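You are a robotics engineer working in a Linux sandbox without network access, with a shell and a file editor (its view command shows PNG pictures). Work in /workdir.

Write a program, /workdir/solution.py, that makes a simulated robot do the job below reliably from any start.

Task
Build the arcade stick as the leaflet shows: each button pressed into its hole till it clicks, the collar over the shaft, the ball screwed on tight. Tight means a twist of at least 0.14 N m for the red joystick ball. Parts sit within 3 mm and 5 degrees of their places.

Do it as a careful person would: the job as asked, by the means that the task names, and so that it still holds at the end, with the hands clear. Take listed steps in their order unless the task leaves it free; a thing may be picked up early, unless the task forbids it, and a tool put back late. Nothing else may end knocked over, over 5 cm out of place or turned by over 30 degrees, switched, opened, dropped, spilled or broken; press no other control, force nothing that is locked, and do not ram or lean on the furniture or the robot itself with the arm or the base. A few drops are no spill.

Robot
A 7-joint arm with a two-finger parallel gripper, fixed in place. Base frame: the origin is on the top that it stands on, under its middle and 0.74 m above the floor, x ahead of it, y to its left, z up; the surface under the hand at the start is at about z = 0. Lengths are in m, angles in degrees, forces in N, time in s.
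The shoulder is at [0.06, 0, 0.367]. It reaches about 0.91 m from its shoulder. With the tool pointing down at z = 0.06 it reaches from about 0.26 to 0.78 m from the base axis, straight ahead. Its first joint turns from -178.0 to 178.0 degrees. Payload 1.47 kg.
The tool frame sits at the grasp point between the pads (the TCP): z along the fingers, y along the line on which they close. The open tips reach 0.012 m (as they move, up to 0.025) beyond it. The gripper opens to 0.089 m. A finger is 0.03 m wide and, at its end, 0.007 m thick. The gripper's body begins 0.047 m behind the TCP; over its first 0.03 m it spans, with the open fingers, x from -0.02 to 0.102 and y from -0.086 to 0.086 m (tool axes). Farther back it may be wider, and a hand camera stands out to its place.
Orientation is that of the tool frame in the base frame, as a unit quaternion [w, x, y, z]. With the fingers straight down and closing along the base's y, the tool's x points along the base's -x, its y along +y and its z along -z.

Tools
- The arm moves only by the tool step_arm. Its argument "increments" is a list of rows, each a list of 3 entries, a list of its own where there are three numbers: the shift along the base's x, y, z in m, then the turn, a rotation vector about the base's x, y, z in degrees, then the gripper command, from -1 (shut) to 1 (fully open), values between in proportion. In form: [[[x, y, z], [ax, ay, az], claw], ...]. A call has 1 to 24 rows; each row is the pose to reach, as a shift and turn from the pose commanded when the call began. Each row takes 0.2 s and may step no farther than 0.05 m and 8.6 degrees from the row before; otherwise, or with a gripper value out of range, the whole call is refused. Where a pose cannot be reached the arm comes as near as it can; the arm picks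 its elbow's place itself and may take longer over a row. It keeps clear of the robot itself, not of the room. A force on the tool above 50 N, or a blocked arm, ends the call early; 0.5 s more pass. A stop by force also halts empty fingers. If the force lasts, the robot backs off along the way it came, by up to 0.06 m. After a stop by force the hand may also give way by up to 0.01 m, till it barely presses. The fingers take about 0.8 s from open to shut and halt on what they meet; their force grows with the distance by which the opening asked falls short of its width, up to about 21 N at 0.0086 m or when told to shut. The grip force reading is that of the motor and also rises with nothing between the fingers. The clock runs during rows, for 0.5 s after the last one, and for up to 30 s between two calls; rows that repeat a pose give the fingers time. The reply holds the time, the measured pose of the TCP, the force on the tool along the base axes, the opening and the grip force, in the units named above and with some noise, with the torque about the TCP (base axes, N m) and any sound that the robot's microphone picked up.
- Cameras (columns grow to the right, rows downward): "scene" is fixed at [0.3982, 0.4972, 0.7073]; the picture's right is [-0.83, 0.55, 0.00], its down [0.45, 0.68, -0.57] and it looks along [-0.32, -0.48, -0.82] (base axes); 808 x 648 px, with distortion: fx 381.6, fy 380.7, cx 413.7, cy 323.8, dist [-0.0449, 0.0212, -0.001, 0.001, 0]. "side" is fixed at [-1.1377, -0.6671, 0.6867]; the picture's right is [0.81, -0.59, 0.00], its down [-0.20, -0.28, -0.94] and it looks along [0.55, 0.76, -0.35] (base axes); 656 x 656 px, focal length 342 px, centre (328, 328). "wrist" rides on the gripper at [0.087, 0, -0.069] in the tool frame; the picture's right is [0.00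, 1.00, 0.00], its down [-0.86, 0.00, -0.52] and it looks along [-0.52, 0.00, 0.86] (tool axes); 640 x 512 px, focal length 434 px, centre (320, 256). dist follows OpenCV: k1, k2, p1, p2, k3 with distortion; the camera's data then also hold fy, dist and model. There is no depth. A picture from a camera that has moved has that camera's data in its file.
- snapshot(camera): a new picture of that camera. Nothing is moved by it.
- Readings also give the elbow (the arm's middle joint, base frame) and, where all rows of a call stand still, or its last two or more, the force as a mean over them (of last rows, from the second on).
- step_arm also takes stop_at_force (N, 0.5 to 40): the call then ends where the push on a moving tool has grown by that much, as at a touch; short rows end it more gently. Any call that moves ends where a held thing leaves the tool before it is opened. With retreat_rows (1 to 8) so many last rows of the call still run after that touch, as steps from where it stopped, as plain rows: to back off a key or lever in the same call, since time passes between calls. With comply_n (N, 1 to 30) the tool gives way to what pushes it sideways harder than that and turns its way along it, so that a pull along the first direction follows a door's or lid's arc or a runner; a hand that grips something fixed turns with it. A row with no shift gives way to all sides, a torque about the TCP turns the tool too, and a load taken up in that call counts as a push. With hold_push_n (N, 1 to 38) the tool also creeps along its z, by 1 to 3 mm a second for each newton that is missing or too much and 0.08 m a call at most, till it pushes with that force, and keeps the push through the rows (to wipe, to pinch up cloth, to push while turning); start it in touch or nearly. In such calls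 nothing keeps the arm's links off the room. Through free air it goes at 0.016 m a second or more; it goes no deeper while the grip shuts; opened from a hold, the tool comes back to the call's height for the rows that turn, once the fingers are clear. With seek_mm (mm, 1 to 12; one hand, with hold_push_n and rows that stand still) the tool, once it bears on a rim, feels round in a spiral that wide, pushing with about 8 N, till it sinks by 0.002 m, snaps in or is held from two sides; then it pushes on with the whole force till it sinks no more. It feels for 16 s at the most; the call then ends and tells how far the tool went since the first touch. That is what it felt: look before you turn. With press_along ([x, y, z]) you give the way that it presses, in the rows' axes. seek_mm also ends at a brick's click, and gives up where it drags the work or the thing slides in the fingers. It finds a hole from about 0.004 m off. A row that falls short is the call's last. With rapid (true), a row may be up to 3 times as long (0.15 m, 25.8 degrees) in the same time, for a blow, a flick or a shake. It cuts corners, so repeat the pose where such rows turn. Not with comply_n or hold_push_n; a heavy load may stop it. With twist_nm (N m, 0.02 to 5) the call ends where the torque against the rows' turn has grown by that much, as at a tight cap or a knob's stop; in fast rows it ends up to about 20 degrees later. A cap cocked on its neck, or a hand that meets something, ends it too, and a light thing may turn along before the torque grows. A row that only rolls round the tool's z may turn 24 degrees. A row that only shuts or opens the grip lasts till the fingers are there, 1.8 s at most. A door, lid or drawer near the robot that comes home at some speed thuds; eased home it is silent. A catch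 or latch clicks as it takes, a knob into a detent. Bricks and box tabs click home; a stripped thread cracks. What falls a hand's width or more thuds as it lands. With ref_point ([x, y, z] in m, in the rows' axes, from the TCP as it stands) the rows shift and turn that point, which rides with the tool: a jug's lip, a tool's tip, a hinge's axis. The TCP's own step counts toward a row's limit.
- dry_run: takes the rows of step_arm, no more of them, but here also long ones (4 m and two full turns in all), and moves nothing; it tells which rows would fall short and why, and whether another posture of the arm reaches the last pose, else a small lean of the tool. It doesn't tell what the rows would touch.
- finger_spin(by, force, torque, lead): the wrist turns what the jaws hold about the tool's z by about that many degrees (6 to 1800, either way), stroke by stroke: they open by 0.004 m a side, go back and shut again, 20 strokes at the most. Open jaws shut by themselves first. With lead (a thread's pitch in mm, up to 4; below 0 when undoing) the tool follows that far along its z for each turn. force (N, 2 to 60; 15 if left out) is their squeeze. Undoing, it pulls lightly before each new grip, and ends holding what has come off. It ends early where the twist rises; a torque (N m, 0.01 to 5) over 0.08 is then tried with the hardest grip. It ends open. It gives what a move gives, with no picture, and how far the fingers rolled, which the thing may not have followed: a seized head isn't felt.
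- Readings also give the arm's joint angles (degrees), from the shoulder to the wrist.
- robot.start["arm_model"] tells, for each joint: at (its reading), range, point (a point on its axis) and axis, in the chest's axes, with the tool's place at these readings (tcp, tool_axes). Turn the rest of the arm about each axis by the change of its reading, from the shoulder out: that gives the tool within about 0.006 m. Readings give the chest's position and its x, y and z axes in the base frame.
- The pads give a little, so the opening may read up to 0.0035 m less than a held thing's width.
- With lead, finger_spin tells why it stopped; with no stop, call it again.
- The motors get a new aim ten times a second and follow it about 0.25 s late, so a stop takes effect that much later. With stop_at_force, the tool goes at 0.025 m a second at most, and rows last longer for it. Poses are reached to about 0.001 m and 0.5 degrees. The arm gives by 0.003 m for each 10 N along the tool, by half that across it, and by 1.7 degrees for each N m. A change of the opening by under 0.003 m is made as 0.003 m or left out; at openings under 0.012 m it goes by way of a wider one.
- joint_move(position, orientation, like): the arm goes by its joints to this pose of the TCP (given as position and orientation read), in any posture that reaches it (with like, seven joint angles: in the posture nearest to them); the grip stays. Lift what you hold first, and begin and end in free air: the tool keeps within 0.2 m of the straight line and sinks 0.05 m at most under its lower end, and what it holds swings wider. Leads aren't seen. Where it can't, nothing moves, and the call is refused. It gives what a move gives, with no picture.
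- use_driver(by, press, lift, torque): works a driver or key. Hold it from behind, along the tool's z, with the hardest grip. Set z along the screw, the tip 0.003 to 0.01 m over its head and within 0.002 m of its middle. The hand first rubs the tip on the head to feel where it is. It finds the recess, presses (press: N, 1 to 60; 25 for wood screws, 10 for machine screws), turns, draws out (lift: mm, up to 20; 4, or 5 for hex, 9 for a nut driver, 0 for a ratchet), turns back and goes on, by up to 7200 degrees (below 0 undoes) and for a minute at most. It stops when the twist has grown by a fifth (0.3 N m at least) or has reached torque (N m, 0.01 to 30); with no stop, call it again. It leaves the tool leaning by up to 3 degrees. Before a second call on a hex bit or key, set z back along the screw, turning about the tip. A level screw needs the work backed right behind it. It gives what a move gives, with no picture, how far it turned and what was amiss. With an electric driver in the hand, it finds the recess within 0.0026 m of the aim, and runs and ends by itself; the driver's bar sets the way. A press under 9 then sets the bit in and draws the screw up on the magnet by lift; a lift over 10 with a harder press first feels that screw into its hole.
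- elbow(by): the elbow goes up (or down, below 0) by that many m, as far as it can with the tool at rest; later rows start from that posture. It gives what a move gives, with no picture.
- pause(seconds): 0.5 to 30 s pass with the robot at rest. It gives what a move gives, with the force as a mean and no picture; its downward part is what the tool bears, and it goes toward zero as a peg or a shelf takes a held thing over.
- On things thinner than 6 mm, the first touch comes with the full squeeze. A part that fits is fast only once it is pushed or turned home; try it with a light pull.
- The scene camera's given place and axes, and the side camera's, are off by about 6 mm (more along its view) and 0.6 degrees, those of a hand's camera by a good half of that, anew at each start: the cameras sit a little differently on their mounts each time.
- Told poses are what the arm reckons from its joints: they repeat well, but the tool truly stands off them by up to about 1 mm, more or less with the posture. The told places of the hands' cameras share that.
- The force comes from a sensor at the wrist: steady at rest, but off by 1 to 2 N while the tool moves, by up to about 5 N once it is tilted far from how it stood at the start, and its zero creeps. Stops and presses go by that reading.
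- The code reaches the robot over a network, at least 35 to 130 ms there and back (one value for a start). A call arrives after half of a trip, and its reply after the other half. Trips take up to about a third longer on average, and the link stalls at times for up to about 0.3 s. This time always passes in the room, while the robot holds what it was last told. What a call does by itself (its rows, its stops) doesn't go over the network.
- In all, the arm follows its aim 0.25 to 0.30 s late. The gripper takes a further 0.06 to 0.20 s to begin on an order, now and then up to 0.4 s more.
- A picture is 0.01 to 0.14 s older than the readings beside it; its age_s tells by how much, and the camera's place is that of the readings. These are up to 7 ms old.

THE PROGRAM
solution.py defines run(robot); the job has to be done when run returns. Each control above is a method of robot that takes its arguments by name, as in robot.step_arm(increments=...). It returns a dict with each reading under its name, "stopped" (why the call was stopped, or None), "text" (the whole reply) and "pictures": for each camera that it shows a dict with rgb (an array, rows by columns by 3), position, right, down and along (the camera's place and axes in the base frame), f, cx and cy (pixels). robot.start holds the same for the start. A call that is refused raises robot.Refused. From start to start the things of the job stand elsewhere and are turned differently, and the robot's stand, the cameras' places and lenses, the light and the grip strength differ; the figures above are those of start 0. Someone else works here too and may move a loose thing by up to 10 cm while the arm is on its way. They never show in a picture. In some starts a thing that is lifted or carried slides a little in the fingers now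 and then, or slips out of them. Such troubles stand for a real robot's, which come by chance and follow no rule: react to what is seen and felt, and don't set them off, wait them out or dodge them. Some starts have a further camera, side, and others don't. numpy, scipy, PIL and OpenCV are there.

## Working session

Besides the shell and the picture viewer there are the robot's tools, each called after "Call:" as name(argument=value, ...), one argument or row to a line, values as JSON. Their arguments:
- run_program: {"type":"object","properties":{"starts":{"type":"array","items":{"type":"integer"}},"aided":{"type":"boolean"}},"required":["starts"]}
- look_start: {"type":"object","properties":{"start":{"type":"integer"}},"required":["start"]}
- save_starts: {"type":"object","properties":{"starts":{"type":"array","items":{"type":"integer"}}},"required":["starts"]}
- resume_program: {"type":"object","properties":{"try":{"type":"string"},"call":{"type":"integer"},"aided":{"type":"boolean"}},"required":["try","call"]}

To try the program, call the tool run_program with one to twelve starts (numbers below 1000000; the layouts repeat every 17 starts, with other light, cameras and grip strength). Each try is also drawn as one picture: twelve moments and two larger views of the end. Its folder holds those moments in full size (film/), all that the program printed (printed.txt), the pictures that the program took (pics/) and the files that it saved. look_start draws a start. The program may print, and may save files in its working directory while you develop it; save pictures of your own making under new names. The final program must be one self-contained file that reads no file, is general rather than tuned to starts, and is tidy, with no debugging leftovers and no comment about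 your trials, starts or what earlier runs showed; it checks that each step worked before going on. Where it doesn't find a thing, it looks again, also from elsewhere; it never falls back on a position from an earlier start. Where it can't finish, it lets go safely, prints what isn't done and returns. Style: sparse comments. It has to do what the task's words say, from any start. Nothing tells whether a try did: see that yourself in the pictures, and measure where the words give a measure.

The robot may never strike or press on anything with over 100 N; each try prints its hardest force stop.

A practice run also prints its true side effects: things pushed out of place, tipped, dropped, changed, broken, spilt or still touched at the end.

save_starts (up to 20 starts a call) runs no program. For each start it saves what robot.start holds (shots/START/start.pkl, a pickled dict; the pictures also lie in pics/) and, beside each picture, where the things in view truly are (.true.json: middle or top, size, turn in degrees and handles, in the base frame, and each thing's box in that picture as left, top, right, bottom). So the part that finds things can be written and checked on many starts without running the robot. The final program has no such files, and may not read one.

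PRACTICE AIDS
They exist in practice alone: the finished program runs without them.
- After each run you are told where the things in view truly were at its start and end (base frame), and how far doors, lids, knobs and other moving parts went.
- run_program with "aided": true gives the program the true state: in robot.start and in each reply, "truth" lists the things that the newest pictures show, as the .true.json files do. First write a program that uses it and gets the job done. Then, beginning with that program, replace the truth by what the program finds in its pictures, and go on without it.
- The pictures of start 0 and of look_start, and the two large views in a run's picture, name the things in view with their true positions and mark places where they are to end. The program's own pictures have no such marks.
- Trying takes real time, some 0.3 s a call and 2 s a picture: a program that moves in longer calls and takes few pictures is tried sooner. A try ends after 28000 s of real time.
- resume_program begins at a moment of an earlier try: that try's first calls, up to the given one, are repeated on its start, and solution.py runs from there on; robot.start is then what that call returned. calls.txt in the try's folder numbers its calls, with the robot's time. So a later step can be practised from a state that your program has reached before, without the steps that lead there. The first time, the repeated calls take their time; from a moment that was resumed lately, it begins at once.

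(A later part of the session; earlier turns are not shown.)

Call:
run_program(
  starts=[16,17,18,21,23,24,25,26,28,30,31,32],
  aided=true,
)

```text
start 16: the program ran to its end; ended at 1947 s after 899 calls; force stops 0; side effects: none; picture: runs/017_start16/film.png
truly, at the start (base frame, m): arcade stick case middle [0.442, 0.017, 0.041], turned -149.0 degrees; white dust collar middle [0.653, 0.123, 0.013], turned -135.0 degrees; red joystick ball middle [0.704, 0.174, 0.022], turned -135.0 degrees; large red snap-in button middle [0.627, 0.252, 0.02], turned -135.0 degrees; large blue snap-in button middle [0.615, 0.162, 0.02], turned -135.0 degrees; large green snap-in button middle [0.252, -0.123, 0.02], turned -135.0 degrees; large red snap-in button middle [0.576, 0.201, 0.02], turned -135.0 degrees; large blue snap-in button middle [0.665, 0.213, 0.02], turned -135.0 degrees; large green snap-in button middle [0.201, -0.174, 0.02], turned -135.0 degrees; small yellow snap-in button middle [0.287, -0.245, 0.02], turned 115.0 degrees; small white snap-in button middle [0.32, -0.189, 0.02], turned 118.0 degrees; stick parts tray middle [0.64, 0.187, 0.007], turned -135.0 degrees
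truly, at the end (base frame, m): arcade stick case middle [0.442, 0.017, 0.041], turned -149.0 degrees; white dust collar middle [0.508, 0.072, 0.057], turned -136.0 degrees; red joystick ball middle [0.508, 0.071, 0.092], turned 153.0 degrees; large red snap-in button middle [0.406, 0.053, 0.042], turned -70.0 degrees; large blue snap-in button middle [0.335, 0.001, 0.042], turned -156.0 degrees; large green snap-in button middle [0.373, 0.022, 0.042], turned -69.0 degrees; large red snap-in button middle [0.396, -0.016, 0.042], turned -162.0 degrees; large blue snap-in button middle [0.429, 0.016, 0.042], turned -28.0 degrees; large green snap-in button middle [0.358, -0.037, 0.042], turned -90.0 degrees; small yellow snap-in button middle [0.423, -0.06, 0.042], turned 138.0 degrees; small white snap-in button middle [0.386, -0.083, 0.042], turned 180.0 degrees; stick parts tray middle [0.64, 0.187, 0.007], turned -135.0 degrees; arcade stick leaflet middle [0.637, -0.195, 0.133], turned -136.0 degrees; button tray middle [0.265, -0.187, 0.006], turned -135.0 degrees; yellow t-shirt middle [0.789, 0.366, 0.032], its own corners (two of the hem, then the upper outer ends) [[0.842, 0.425, 0.001], [0.797, 0.368, 0.001], [0.685, 0.401, 0.001], [0.882, 0.35, 0.001]], the middle of its top edge [0.714, 0.322, 0.005], 20% lying open
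white button: PRACTICE DROP
red button: the red part didn't come up
red button: PRACTICE DROP
blue button: PRACTICE DROP
blue button: PRACTICE DROP
green button: PRACTICE DROP
collar: PRACTICE DROP
ball: PRACTICE DROP
ball: the thread didn't take
ball: the thread didn't take
ball: the thread didn't take
done
real 3634 s, cpu 583 s

start 17: the program ran to its end; ended at 1740 s after 807 calls; force stops 0; side effects: none; picture: runs/017_start17/film.png
truly, at the start (base frame, m): arcade stick case middle [0.327, -0.028, 0.041], turned -133.0 degrees; white dust collar middle [0.547, 0.088, 0.013], turned -135.0 degrees; red joystick ball middle [0.598, 0.138, 0.022], turned -135.0 degrees; large red snap-in button middle [0.52, 0.216, 0.02], turned -135.0 degrees; large blue snap-in button middle [0.508, 0.126, 0.02], turned -135.0 degrees; large green snap-in button middle [0.137, -0.165, 0.02], turned -122.0 degrees; large red snap-in button middle [0.47, 0.165, 0.02], turned -135.0 degrees; large blue snap-in button middle [0.559, 0.177, 0.02], turned -135.0 degrees; large green snap-in button middle [0.098, -0.225, 0.02], turned -122.0 degrees; small yellow snap-in button middle [0.183, -0.194, 0.02], turned -122.0 degrees; small white snap-in button middle [0.191, -0.257, 0.02], turned 84.0 degrees; arcade stick leaflet middle [0.55, -0.174, 0.133], turned -130.0 degrees
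truly, at the end (base frame, m): arcade stick case middle [0.327, -0.028, 0.041], turned -133.0 degrees; white dust collar middle [0.376, 0.042, 0.057], turned -69.0 degrees; red joystick ball middle [0.376, 0.043, 0.092], turned 180.0 degrees; large red snap-in button middle [0.292, -0.072, 0.042], turned -176.0 degrees; large blue snap-in button middle [0.229, -0.073, 0.042], turned 126.0 degrees; large green snap-in button middle [0.26, -0.042, 0.042], turned 12.0 degrees; large red snap-in button middle [0.282, -0.003, 0.042], turned -166.0 degrees; large blue snap-in button middle [0.315, -0.033, 0.042], turned -166.0 degrees; large green snap-in button middle [0.071, 0.173, 0.016], turned -17.0 degrees; small yellow snap-in button middle [0.331, -0.107, 0.042], turned -97.0 degrees; small white snap-in button middle [0.301, -0.139, 0.042], turned 120.0 degrees; stick parts tray middle [0.534, 0.152, 0.007], turned -135.0 degrees; arcade stick leaflet middle [0.56, -0.185, 0.133], turned -127.0 degrees; button tray middle [0.164, -0.225, 0.006], turned -122.0 degrees
white button: PRACTICE DROP
blue button: PRACTICE DROP
green button: the green part isn't where it was
green button: PRACTICE DROP
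green button ABORTED the green part is nowhere to be seen
collar: PRACTICE DROP
ball: PRACTICE DROP
ball: the thread didn't take
ball: the thread didn't take
ball: the thread didn't take
done
real 3439 s, cpu 506 s

start 18: the program ran to its end; ended at 1512 s after 701 calls; force stops 0; side effects: none; picture: runs/017_start18/film.png
truly, at the start (base frame, m): arcade stick case middle [0.299, -0.219, 0.041], turned -130.0 degrees; white dust collar middle [0.465, -0.064, 0.013], turned -133.0 degrees; red joystick ball middle [0.514, -0.012, 0.022], turned -133.0 degrees; large red snap-in button middle [0.435, 0.064, 0.02], turned -133.0 degrees; large blue snap-in button middle [0.425, -0.026, 0.02], turned -133.0 degrees; large green snap-in button middle [0.089, -0.315, 0.02], turned -137.0 degrees; large red snap-in button middle [0.385, 0.012, 0.02], turned -133.0 degrees; large blue snap-in button middle [0.474, 0.026, 0.02], turned -133.0 degrees; large green snap-in button middle [0.036, -0.364, 0.02], turned -137.0 degrees; small yellow snap-in button middle [0.134, -0.399, 0.02], turned -57.0 degrees; small white snap-in button middle [0.074, -0.405, 0.02], turned -137.0 degrees; arcade stick leaflet middle [0.5, -0.336, 0.133], turned -135.0 degrees; button tray middle [0.1, -0.38, 0.006], turned -137.0 degrees
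truly, at the end (base frame, m): arcade stick case middle [0.299, -0.218, 0.041], turned -130.0 degrees; white dust collar middle [0.345, -0.146, 0.057], turned -168.0 degrees; red joystick ball middle [0.345, -0.146, 0.092], turned -8.0 degrees; large red snap-in button middle [0.253, -0.195, 0.042], turned 168.0 degrees; large blue snap-in button middle [0.287, -0.224, 0.042], turned -176.0 degrees; large green snap-in button middle [0.232, -0.235, 0.042], turned -103.0 degrees; large red snap-in button middle [0.266, -0.264, 0.042], turned 174.0 degrees; large blue snap-in button middle [0.202, -0.267, 0.042], turned 158.0 degrees; large green snap-in button middle [0.236, -0.296, 0.042], turned -102.0 degrees; small yellow snap-in button middle [0.306, -0.297, 0.042], turned -35.0 degrees; small white snap-in button middle [0.277, -0.331, 0.042], turned -111.0 degrees; arcade stick leaflet middle [0.5, -0.336, 0.133], turned -135.0 degrees; stick parts tray middle [0.45, 0.0, 0.007], turned -134.0 degrees; button tray middle [0.1, -0.38, 0.006], turned -137.0 degrees
red button: PRACTICE DROP
collar: PRACTICE DROP
ball: PRACTICE DROP
ball: the thread didn't take
ball: the thread didn't take
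ball: the thread didn't take
done
real 3149 s, cpu 475 s

start 21: the program ran to its end; ended at 891 s after 448 calls; force stops 0; side effects: none; picture: runs/017_start21/film.png
truly, at the start (base frame, m): arcade stick case middle [0.283, 0.212, 0.041], turned -105.0 degrees; white dust collar middle [0.374, 0.472, 0.013], turned -89.0 degrees; red joystick ball middle [0.373, 0.544, 0.022], turned -89.0 degrees; large red snap-in button middle [0.263, 0.543, 0.02], turned -89.0 degrees; large blue snap-in button middle [0.319, 0.472, 0.02], turned -89.0 degrees; large green snap-in button middle [0.27, -0.021, 0.02], turned -80.0 degrees; large red snap-in button middle [0.264, 0.471, 0.02], turned -89.0 degrees; large blue snap-in button middle [0.318, 0.544, 0.02], turned -89.0 degrees; large green snap-in button middle [0.282, -0.092, 0.02], turned -80.0 degrees; small yellow snap-in button middle [0.37, -0.006, 0.02], turned 61.0 degrees; small white snap-in button middle [0.336, -0.083, 0.02], turned -80.0 degrees; stick parts tray middle [0.319, 0.508, 0.007], turned -89.0 degrees; yellow t-shirt middle [0.299, 0.717, 0.032], its own corners (two of the hem, then the upper outer ends) [[0.294, 0.796, 0.001], [0.303, 0.724, 0.001], [0.201, 0.668, 0.001], [0.376, 0.772, 0.001]], the middle of its top edge [0.277, 0.633, 0.005], 20% lying open
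truly, at the end (base frame, m): arcade stick case middle [0.283, 0.212, 0.041], turned -105.0 degrees; white dust collar middle [0.293, 0.297, 0.057], turned 38.0 degrees; red joystick ball middle [0.293, 0.297, 0.092], turned -163.0 degrees; large red snap-in button middle [0.231, 0.213, 0.042], turned -101.0 degrees; large blue snap-in button middle [0.216, 0.126, 0.042], turned -142.0 degrees; large green snap-in button middle [0.259, 0.114, 0.042], turned 13.0 degrees; large red snap-in button middle [0.272, 0.156, 0.042], turned -115.0 degrees; large blue snap-in button middle [0.274, 0.202, 0.042], turned -115.0 degrees; large green snap-in button middle [0.23, 0.168, 0.042], turned -14.0 degrees; small yellow snap-in button middle [0.322, 0.143, 0.042], turned 89.0 degrees; small white snap-in button middle [0.311, 0.1, 0.042], turned -38.0 degrees; stick parts tray middle [0.319, 0.508, 0.007], turned -89.0 degrees; arcade stick leaflet middle [0.584, 0.224, 0.133], turned -88.0 degrees; button tray middle [0.33, -0.047, 0.006], turned -80.0 degrees
red button: PRACTICE DROP
green button: PRACTICE DROP
collar: PRACTICE DROP
ball: PRACTICE DROP
done
real 1868 s, cpu 205 s

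start 23: the program ran to its end; ended at 786 s after 378 calls; force stops 0; side effects: none; picture: runs/017_start23/film.png
truly, at the start (base frame, m): arcade stick case middle [0.263, 0.177, 0.041], turned -83.0 degrees; white dust collar middle [0.321, 0.386, 0.013], turned -91.0 degrees; red joystick ball middle [0.322, 0.458, 0.022], turned -91.0 degrees; large red snap-in button middle [0.212, 0.46, 0.02], turned -91.0 degrees; large blue snap-in button middle [0.266, 0.387, 0.02], turned -91.0 degrees; large green snap-in button middle [0.212, -0.081, 0.02], turned -81.0 degrees; large red snap-in button middle [0.211, 0.388, 0.02], turned -91.0 degrees; large blue snap-in button middle [0.267, 0.459, 0.02], turned -91.0 degrees; large green snap-in button middle [0.223, -0.152, 0.02], turned -81.0 degrees; small yellow snap-in button middle [0.296, -0.056, 0.02], turned -80.0 degrees; small white snap-in button middle [0.315, -0.133, 0.02], turned 88.0 degrees; arcade stick leaflet middle [0.512, 0.181, 0.133], turned -92.0 degrees
truly, at the end (base frame, m): arcade stick case middle [0.263, 0.177, 0.041], turned -83.0 degrees; white dust collar middle [0.242, 0.26, 0.057], turned 15.0 degrees; red joystick ball middle [0.242, 0.26, 0.092], turned 137.0 degrees; large red snap-in button middle [0.274, 0.122, 0.042], turned -131.0 degrees; large blue snap-in button middle [0.233, 0.073, 0.042], turned -118.0 degrees; large green snap-in button middle [0.23, 0.117, 0.042], turned -101.0 degrees; large red snap-in button middle [0.215, 0.16, 0.042], turned -110.0 degrees; large blue snap-in button middle [0.259, 0.165, 0.042], turned -118.0 degrees; large green snap-in button middle [0.277, 0.078, 0.042], turned -27.0 degrees; small yellow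 snap-in button middle [0.325, 0.128, 0.042], turned -46.0 degrees; small white snap-in button middle [0.331, 0.084, 0.042], turned 131.0 degrees; stick parts tray middle [0.266, 0.423, 0.007], turned -91.0 degrees; arcade stick leaflet middle [0.512, 0.181, 0.133], turned -92.0 degrees; button tray middle [0.272, -0.108, 0.006], turned -81.0 degrees; yellow t-shirt middle [0.249, 0.667, 0.032], its own corners (two of the hem, then the upper outer ends) [[0.244, 0.746, 0.001], [0.253, 0.674, 0.001], [0.151, 0.618, 0.001], [0.326, 0.722, 0.001]], the middle of its top edge [0.227, 0.583, 0.005], 20% lying open
collar: PRACTICE DROP
ball: PRACTICE DROP
done
real 1681 s, cpu 182 s

start 24: the program ran to its end; ended at 852 s after 499 calls; force stops 0; side effects: none; picture: runs/017_start24/film.png
truly, at the start (base frame, m): arcade stick case middle [0.302, 0.04, 0.041], turned -95.0 degrees; white dust collar middle [0.327, 0.301, 0.013], turned -87.0 degrees; red joystick ball middle [0.324, 0.373, 0.022], turned -87.0 degrees; large red snap-in button middle [0.214, 0.368, 0.02], turned -87.0 degrees; large blue snap-in button middle [0.272, 0.298, 0.02], turned -87.0 degrees; large green snap-in button middle [0.223, -0.183, 0.02], turned -94.0 degrees; large red snap-in button middle [0.217, 0.296, 0.02], turned -87.0 degrees; large blue snap-in button middle [0.269, 0.37, 0.02], turned -87.0 degrees; large green snap-in button middle [0.218, -0.255, 0.02], turned -94.0 degrees; small yellow snap-in button middle [0.278, -0.187, 0.02], turned -94.0 degrees; small white snap-in button middle [0.287, -0.236, 0.02], turned 71.0 degrees; arcade stick leaflet middle [0.517, 0.128, 0.133], turned -91.0 degrees; stick parts tray middle [0.271,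 0.334, 0.007], turned -87.0 degrees
truly, at the end (base frame, m): arcade stick case middle [0.302, 0.04, 0.041], turned -95.0 degrees; white dust collar middle [0.298, 0.126, 0.057], turned -126.0 degrees; red joystick ball middle [0.407, 0.202, 0.016], turned -166.0 degrees; large red snap-in button middle [0.251, 0.033, 0.042], turned 167.0 degrees; large blue snap-in button middle [0.251, -0.055, 0.042], turned -154.0 degrees; large green snap-in button middle [0.257, -0.012, 0.042], turned -21.0 degrees; large red snap-in button middle [0.301, -0.016, 0.042], turned -151.0 degrees; large blue snap-in button middle [0.295, 0.029, 0.042], turned -144.0 degrees; large green snap-in button middle [0.295, -0.059, 0.042], turned -95.0 degrees; small yellow snap-in button middle [0.353, -0.02, 0.042], turned -59.0 degrees; small white snap-in button middle [0.349, -0.064, 0.042], turned 93.0 degrees; button tray middle [0.275, -0.223, 0.006], turned -94.0 degrees; mug middle [0.54, -0.48, 0.048], turned -50.0 degrees
white button: PRACTICE DROP
green button: PRACTICE DROP
collar: PRACTICE DROP
ball: PRACTICE DROP
ball: the place is out of reach
ball: the place is out of reach
ball ABORTED the ball part is nowhere to be seen
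done
real 2016 s, cpu 270 s

start 25: the program ran to its end; ended at 1814 s after 872 calls; force stops 0; side effects: none; picture: runs/017_start25/film.png
truly, at the start (base frame, m): arcade stick case middle [0.279, 0.23, 0.041], turned -109.0 degrees; white dust collar middle [0.328, 0.468, 0.013], turned -87.0 degrees; red joystick ball middle [0.325, 0.54, 0.022], turned -87.0 degrees; large red snap-in button middle [0.215, 0.534, 0.02], turned -87.0 degrees; large blue snap-in button middle [0.274, 0.465, 0.02], turned -87.0 degrees; large green snap-in button middle [0.221, -0.001, 0.02], turned -93.0 degrees; large red snap-in button middle [0.219, 0.462, 0.02], turned -87.0 degrees; large blue snap-in button middle [0.27, 0.537, 0.02], turned -87.0 degrees; large green snap-in button middle [0.217, -0.073, 0.02], turned -93.0 degrees; small yellow snap-in button middle [0.328, -0.037, 0.02], turned 137.0 degrees; small white snap-in button middle [0.319, -0.099, 0.02], turned 96.0 degrees; arcade stick leaflet middle [0.536, 0.208, 0.133], turned -88.0 degrees; stick parts tray middle [0.272, 0.501, 0.007], turned -87.0 degrees
truly, at the end (base frame, m): arcade stick case middle [0.279, 0.231, 0.041], turned -109.0 degrees; white dust collar middle [0.318, 0.397, 0.008], turned -98.0 degrees; red joystick ball middle [0.295, 0.316, 0.092], turned 5.0 degrees; large red snap-in button middle [0.228, 0.236, 0.042], turned -110.0 degrees; large blue snap-in button middle [0.207, 0.15, 0.042], turned -113.0 degrees; large green snap-in button middle [0.249, 0.136, 0.042], turned -99.0 degrees; large red snap-in button middle [0.265, 0.177, 0.042], turned -118.0 degrees; large blue snap-in button middle [0.27, 0.222, 0.042], turned -102.0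 degrees; large green snap-in button middle [0.223, 0.191, 0.042], turned -86.0 degrees; small yellow snap-in button middle [0.314, 0.16, 0.042], turned 178.0 degrees; small white snap-in button middle [0.3, 0.119, 0.042], turned -49.0 degrees; stick parts tray middle [0.272, 0.501, 0.007], turned -87.0 degrees; arcade stick leaflet middle [0.551, 0.212, 0.133], turned -89.0 degrees; button tray middle [0.274, -0.041, 0.006], turned -93.0 degrees; yellow t-shirt middle [0.249, 0.717, 0.032], its own corners (two of the hem, then the upper outer ends) [[0.244, 0.796, 0.001], [0.253, 0.724, 0.001], [0.151, 0.668, 0.001], [0.326, 0.772, 0.001]], the middle of its top edge [0.227, 0.633, 0.005], 20% lying open
white button: PRACTICE DROP
blue button: PRACTICE DROP
blue button: PRACTICE DROP
collar: PRACTICE DROP
collar: the collar part isn't where it was
collar: the collar part isn't where it was
collar: the collar part isn't where it was
collar: the collar part isn't where it was
collar: the collar part isn't where it was
collar: the collar part isn't where it was
collar: the collar part isn't where it was
collar GAVE UP
ball: PRACTICE DROP
ball: the thread didn't take
ball: the thread didn't take
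done
real 3609 s, cpu 648 s

start 26: the program ran to its end; ended at 1070 s after 499 calls; force stops 0; side effects: none; picture: runs/017_start26/film.png
truly, at the start (base frame, m): arcade stick case middle [0.356, 0.23, 0.041], turned -91.0 degrees; white dust collar middle [0.378, 0.455, 0.013], turned -86.0 degrees; red joystick ball middle [0.374, 0.527, 0.022], turned -86.0 degrees; large red snap-in button middle [0.264, 0.52, 0.02], turned -86.0 degrees; large blue snap-in button middle [0.323, 0.452, 0.02], turned -86.0 degrees; large green snap-in button middle [0.28, 0.012, 0.02], turned -100.0 degrees; large red snap-in button middle [0.268, 0.448, 0.02], turned -86.0 degrees; large blue snap-in button middle [0.319, 0.523, 0.02], turned -86.0 degrees; large green snap-in button middle [0.268, -0.059, 0.02], turned -100.0 degrees; small yellow snap-in button middle [0.377, -0.065, 0.02], turned -31.0 degrees; small white snap-in button middle [0.322, -0.069, 0.02], turned -100.0 degrees; button tray middle [0.328, -0.033, 0.006], turned -100.0 degrees; arcade stick leaflet middle [0.582, 0.209, 0.133], turned -88.0 degrees; mug middle [0.59, -0.33, 0.048], turned -50.0 degrees
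truly, at the end (base frame, m): arcade stick case middle [0.355, 0.229, 0.041], turned -91.0 degrees; white dust collar middle [0.345, 0.314, 0.057], turned -30.0 degrees; red joystick ball middle [0.345, 0.314, 0.092], turned 136.0 degrees; large red snap-in button middle [0.358, 0.173, 0.042], turned -114.0 degrees; large blue snap-in button middle [0.312, 0.13, 0.042], turned -119.0 degrees; large green snap-in button middle [0.356, 0.129, 0.042], turned -80.0 degrees; large red snap-in button middle [0.305, 0.218, 0.042], turned -111.0 degrees; large blue snap-in button middle [0.349, 0.217, 0.042], turned -117.0 degrees; large green snap-in button middle [0.314, 0.174, 0.042], turned -46.0 degrees; small yellow snap-in button middle [0.383, -0.092, 0.018], turned 25.0 degrees; small white snap-in button middle [0.41, 0.128, 0.042], turned 168.0 degrees; stick parts tray middle [0.321, 0.488, 0.007], turned -86.0 degrees; arcade stick leaflet middle [0.604, 0.212, 0.133], turned -90.0 degrees; button tray middle [0.328, -0.033, 0.006], turned -100.0 degrees; yellow t-shirt middle [0.299, 0.717, 0.032], its own corners (two of the hem, then the upper outer ends) [[0.294, 0.796, 0.001], [0.303, 0.724, 0.001], [0.201, 0.668, 0.001], [0.376, 0.772, 0.001]], the middle of its top edge [0.277, 0.633, 0.005], 20% lying open
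white button: PRACTICE DROP
yellow button ABORTED the yellow part is nowhere to be seen
collar: PRACTICE DROP
ball: PRACTICE DROP
done
real 2282 s, cpu 297 s

start 28: the program ran to its end; ended at 1834 s after 827 calls; force stops 0; side effects: none; picture: runs/017_start28/film.png
truly, at the start (base frame, m): arcade stick case middle [0.432, -0.306, 0.041], turned 168.0 degrees; white dust collar middle [0.649, -0.375, 0.013], turned 180.0 degrees; red joystick ball middle [0.721, -0.375, 0.022], turned 180.0 degrees; large red snap-in button middle [0.721, -0.265, 0.02], turned 180.0 degrees; large blue snap-in button middle [0.649, -0.32, 0.02], turned 180.0 degrees; large green snap-in button middle [0.172, -0.273, 0.02], turned 173.0 degrees; large red snap-in button middle [0.649, -0.265, 0.02], turned 180.0 degrees; large blue snap-in button middle [0.721, -0.32, 0.02], turned 180.0 degrees; large green snap-in button middle [0.1, -0.265, 0.02], turned 173.0 degrees; small yellow snap-in button middle [0.138, -0.372, 0.02], turned -138.0 degrees; small white snap-in button middle [0.129, -0.321, 0.02], turned 66.0 degrees; button tray middle [0.13, -0.324, 0.006], turned 173.0 degrees; mug middle [-0.13, -0.59, 0.048], turned -140.0 degrees
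truly, at the end (base frame, m): arcade stick case middle [0.432, -0.305, 0.041], turned 168.0 degrees; white dust collar middle [0.518, -0.31, 0.057], turned 44.0 degrees; red joystick ball middle [0.518, -0.31, 0.092], turned 103.0 degrees; large red snap-in button middle [0.431, -0.253, 0.042], turned -154.0 degrees; large blue snap-in button middle [0.343, -0.243, 0.042], turned 172.0 degrees; large green snap-in button middle [0.386, -0.254, 0.042], turned -153.0 degrees; large red snap-in button middle [0.377, -0.297, 0.042], turned 158.0 degrees; large blue snap-in button middle [0.422, -0.297, 0.042], turned 166.0 degrees; large green snap-in button middle [0.334, -0.287, 0.042], turned -152.0 degrees; small yellow snap-in button middle [0.366, -0.348, 0.042], turned -113.0 degrees; small white snap-in button middle [0.323, -0.339, 0.042], turned 88.0 degrees; stick parts tray middle [0.685, -0.32, 0.007], turned 180.0 degrees; arcade stick leaflet middle [0.462, -0.547, 0.133], turned 178.0 degrees; yellow t-shirt middle [0.917, -0.299, 0.032], its own corners (two of the hem, then the upper outer ends) [[0.996, -0.295, 0.001], [0.924, -0.303, 0.001], [0.868, -0.201, 0.001], [0.972, -0.376, 0.001]], the middle of its top edge [0.833, -0.277, 0.005], 20% lying open; button tray middle [0.13, -0.324, 0.006], turned 173.0 degrees
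red button: PRACTICE DROP
blue button: PRACTICE DROP
collar: PRACTICE DROP
ball: PRACTICE DROP
ball: the thread didn't take
ball: the thread didn't take
ball: the thread didn't take
done
real 3528 s, cpu 542 s

start 30: the program ran to its end; ended at 1739 s after 789 calls; force stops 1, the hardest at 50 N; side effects: none; picture: runs/017_start30/film.png
truly, at the start (base frame, m): arcade stick case middle [0.316, -0.137, 0.041], turned -134.0 degrees; white dust collar middle [0.477, 0.017, 0.013], turned -135.0 degrees; red joystick ball middle [0.528, 0.068, 0.022], turned -135.0 degrees; large red snap-in button middle [0.45, 0.146, 0.02], turned -135.0 degrees; large blue snap-in button middle [0.438, 0.056, 0.02], turned -135.0 degrees; large green snap-in button middle [0.086, -0.337, 0.02], turned -113.0 degrees; large red snap-in button middle [0.399, 0.095, 0.02], turned -135.0 degrees; large blue snap-in button middle [0.489, 0.107, 0.02], turned -135.0 degrees; large green snap-in button middle [0.125, -0.271, 0.02], turned -34.0 degrees; small yellow snap-in button middle [0.091, -0.236, 0.02], turned -125.0 degrees; small white snap-in button middle [0.049, -0.295, 0.02], turned -125.0 degrees; stick parts tray middle [0.463, 0.081, 0.007], turned -135.0 degrees; yellow t-shirt middle [0.613, 0.26, 0.032], its own corners (two of the hem, then the upper outer ends) [[0.665, 0.319, 0.001], [0.62, 0.262, 0.001], [0.508, 0.295, 0.001], [0.706, 0.244, 0.001]], the middle of its top edge [0.538, 0.216, 0.005], 20% lying open; arcade stick leaflet middle [0.489, -0.266, 0.133], turned -137.0 degrees
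truly, at the end (base frame, m): arcade stick case middle [0.316, -0.138, 0.041], turned -134.0 degrees; white dust collar middle [0.367, -0.068, 0.057], turned -118.0 degrees; red joystick ball middle [0.366, -0.068, 0.092], turned 31.0 degrees; large red snap-in button middle [0.28, -0.181, 0.042], turned 171.0 degrees; large blue snap-in button middle [0.304, -0.142, 0.042], turned -123.0 degrees; large green snap-in button middle [0.249, -0.15, 0.042], turned -81.0 degrees; large red snap-in button middle [0.272, -0.112, 0.042], turned 143.0 degrees; large blue snap-in button middle [0.217, -0.181, 0.042], turned 156.0 degrees; large green snap-in button middle [0.249, -0.211, 0.042], turned -8.0 degrees; small yellow snap-in button middle [0.318, -0.217, 0.042], turned -153.0 degrees; small white snap-in button middle [0.288, -0.249, 0.042], turned 96.0 degrees; arcade stick leaflet middle [0.489, -0.266, 0.133], turned -137.0 degrees; stick parts tray middle [0.463, 0.081, 0.007], turned -135.0 degrees; button tray middle [0.07, -0.265, 0.006], turned -125.0 degrees; yellow t-shirt middle [0.613, 0.26, 0.032], its own corners (two of the hem, then the upper outer ends) [[0.665, 0.319, 0.001], [0.62, 0.262, 0.001], [0.508, 0.295, 0.001], [0.706, 0.244, 0.001]], the middle of its top edge [0.538, 0.216, 0.005], 20% lying open
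white button: PRACTICE DROP
red button: PRACTICE DROP
blue button: PRACTICE DROP
collar: PRACTICE DROP
ball: PRACTICE DROP
ball: the hand didn't get there (stopped in row 3: the force on the tool passed its limit at 50 N (the readings are from after the stop); the commanded pose is now the measured one)
ball: the thread didn't take
ball: the thread didn't take
done
real 3420 s, cpu 602 s

start 31: the program ran to its end; ended at 1184 s after 568 calls; force stops 0; side effects: none; picture: runs/017_start31/film.png
truly, at the start (base frame, m): arcade stick case middle [0.304, 0.11, 0.041], turned -96.0 degrees; white dust collar middle [0.373, 0.367, 0.013], turned -90.0 degrees; red joystick ball middle [0.373, 0.439, 0.022], turned -90.0 degrees; large red snap-in button middle [0.263, 0.439, 0.02], turned -90.0 degrees; large blue snap-in button middle [0.318, 0.367, 0.02], turned -90.0 degrees; large green snap-in button middle [0.286, -0.098, 0.02], turned -101.0 degrees; large red snap-in button middle [0.263, 0.367, 0.02], turned -90.0 degrees; large blue snap-in button middle [0.318, 0.439, 0.02], turned -90.0 degrees; large green snap-in button middle [0.272, -0.169, 0.02], turned -101.0 degrees; small yellow snap-in button middle [0.34, -0.108, 0.02], turned -101.0 degrees; small white snap-in button middle [0.357, -0.172, 0.02], turned -48.0 degrees; arcade stick leaflet middle [0.567, 0.109, 0.133], turned -87.0 degrees; stick parts tray middle [0.318, 0.403, 0.007], turned -90.0 degrees
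truly, at the end (base frame, m): arcade stick case middle [0.304, 0.111, 0.041], turned -96.0 degrees; white dust collar middle [0.301, 0.196, 0.057], turned 140.0 degrees; red joystick ball middle [0.301, 0.197, 0.092], turned 40.0 degrees; large red snap-in button middle [0.253, 0.104, 0.042], turned -128.0 degrees; large blue snap-in button middle [0.296, 0.1, 0.042], turned 98.0 degrees; large green snap-in button middle [0.258, 0.059, 0.042], turned -104.0 degrees; large red snap-in button middle [0.302, 0.055, 0.042], turned -130.0 degrees; large blue snap-in button middle [0.251, 0.016, 0.042], turned -147.0 degrees; large green snap-in button middle [0.295, 0.011, 0.042], turned -62.0 degrees; small yellow snap-in button middle [0.353, 0.049, 0.042], turned -63.0 degrees; small white snap-in button middle [0.349, 0.005, 0.042], turned -18.0 degrees; stick parts tray middle [0.318, 0.403, 0.007], turned -90.0 degrees; arcade stick leaflet middle [0.567, 0.109, 0.133], turned -87.0 degrees; button tray middle [0.333, -0.144, 0.006], turned -101.0 degrees
red button: PRACTICE DROP
blue button: PRACTICE DROP
collar: PRACTICE DROP
ball: PRACTICE DROP
ball: the thread didn't take
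done
real 2573 s, cpu 350 s

start 32: the program ran to its end; ended at 993 s after 485 calls; force stops 0; side effects: none; picture: runs/017_start32/film.png
truly, at the start (base frame, m): arcade stick case middle [0.253, -0.141, 0.041], turned -155.0 degrees; white dust collar middle [0.477, -0.054, 0.013], turned -135.0 degrees; red joystick ball middle [0.528, -0.003, 0.022], turned -135.0 degrees; large red snap-in button middle [0.45, 0.075, 0.02], turned -135.0 degrees; large blue snap-in button middle [0.438, -0.015, 0.02], turned -135.0 degrees; large green snap-in button middle [0.075, -0.3, 0.02], turned -135.0 degrees; large red snap-in button middle [0.399, 0.024, 0.02], turned -135.0 degrees; large blue snap-in button middle [0.489, 0.036, 0.02], turned -135.0 degrees; large green snap-in button middle [0.024, -0.351, 0.02], turned -135.0 degrees; small yellow snap-in button middle [0.114, -0.339, 0.02], turned -135.0 degrees; small white snap-in button middle [0.091, -0.392, 0.02], turned -2.0 degrees; stick parts tray middle [0.463, 0.011, 0.007], turned -135.0 degrees; yellow t-shirt middle [0.613, 0.189, 0.032], its own corners (two of the hem, then the upper outer ends) [[0.665, 0.248, 0.001], [0.62, 0.191, 0.001], [0.508, 0.224, 0.001], [0.706, 0.174, 0.001]], the middle of its top edge [0.538, 0.146, 0.005], 20% lying open
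truly, at the end (base frame, m): arcade stick case middle [0.253, -0.141, 0.041], turned -155.0 degrees; white dust collar middle [0.294, -0.162, 0.057], turned 95.0 degrees; red joystick ball middle [0.528, -0.003, 0.022], turned -135.0 degrees; large red snap-in button middle [0.204, -0.168, 0.042], turned -134.0 degrees; large blue snap-in button middle [0.144, -0.145, 0.042], turned -94.0 degrees; large green snap-in button middle [0.185, -0.129, 0.042], turned -120.0 degrees; large red snap-in button middle [0.221, -0.101, 0.042], turned -173.0 degrees; large blue snap-in button middle [0.239, -0.141, 0.042], turned 177.0 degrees; large green snap-in button middle [0.163, -0.185, 0.042], turned -52.0 degrees; small yellow snap-in button middle [0.225, -0.216, 0.042], turned -100.0 degrees; small white snap-in button middle [0.185, -0.234, 0.042], turned 24.0 degrees; arcade stick leaflet middle [0.394, -0.373, 0.133], turned -140.0 degrees; button tray middle [0.088, -0.364, 0.006], turned -135.0 degrees; stick parts tray middle [0.463, 0.01, 0.007], turned -135.0 degrees
red button: PRACTICE DROP
green button: PRACTICE DROP
collar: PRACTICE DROP
collar ABORTED the collar part won't stand
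not done: collar, ball
real 2273 s, cpu 343 s
```

```bash
cd /workdir && ls && wc -l src/*.py && cat build.sh mk.sh
```

```text
base.py
build.sh
cal.pkl
cal_ball.py
cal_case.py
cal_held.py
cal_held2.py
cal_part.py
cal_part2.py
cal_part3.py
dev.py
drop.pkl
dump_log.py
exp
geo.py
hole.pkl
kin.py
lib.py
loose.pkl
loose_res.pkl
mk.sh
mk_drop.py
mk_loose.py
mont.py
pics
runs
shots
show.py
sol_012.py
solution.py
src
src_bak_012
start0
t_a.py
t_aim.py
t_any.py
t_any2.py
t_b.py
t_balls.py
t_c.py
t_c3.py
t_c4.py
t_case.py
t_case2.py
t_case3.py
t_case4.py
t_clear.py
t_ex.py
t_g.py
t_held.py
t_held3.py
t_hole.py
t_hole2.py
t_inner.py
t_jm.py
t_land.py
t_lay.py
t_leaf.py
t_leaf2.py
t_loose.py
t_mount.py
t_part.py
t_plan.py
t_plate.py
t_scan.py
t_scan2.py
t_seen.py
t_settle.py
t_surv.py
t_tr.py
t_w.py
tr.sh
v
   86 src/a_head.py
  105 src/b_view.py
  120 src/c_case.py
   97 src/d_part.py
   44 src/e_leaflet.py
   90 src/f_scan.py
  171 src/g_arm.py
  342 src/h_bench.py
  365 src/i_job.py
   69 src/z_trace.py
 1489 total
#!/bin/bash
cd /workdir
if [ "$1" = final ]; then cat src/[a-y]_*.py > solution.py; else cat src/[a-z]_*.py > solution.py; fi
python3 -c "import ast;ast.parse(open('solution.py').read())" && wc -l solution.py
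#!/bin/bash
cd /workdir; cat src/[a-y]_*.py exp/$1.py src/z_trace.py > solution.py; python3 -c "import ast;ast.parse(open('solution.py').read())"
```

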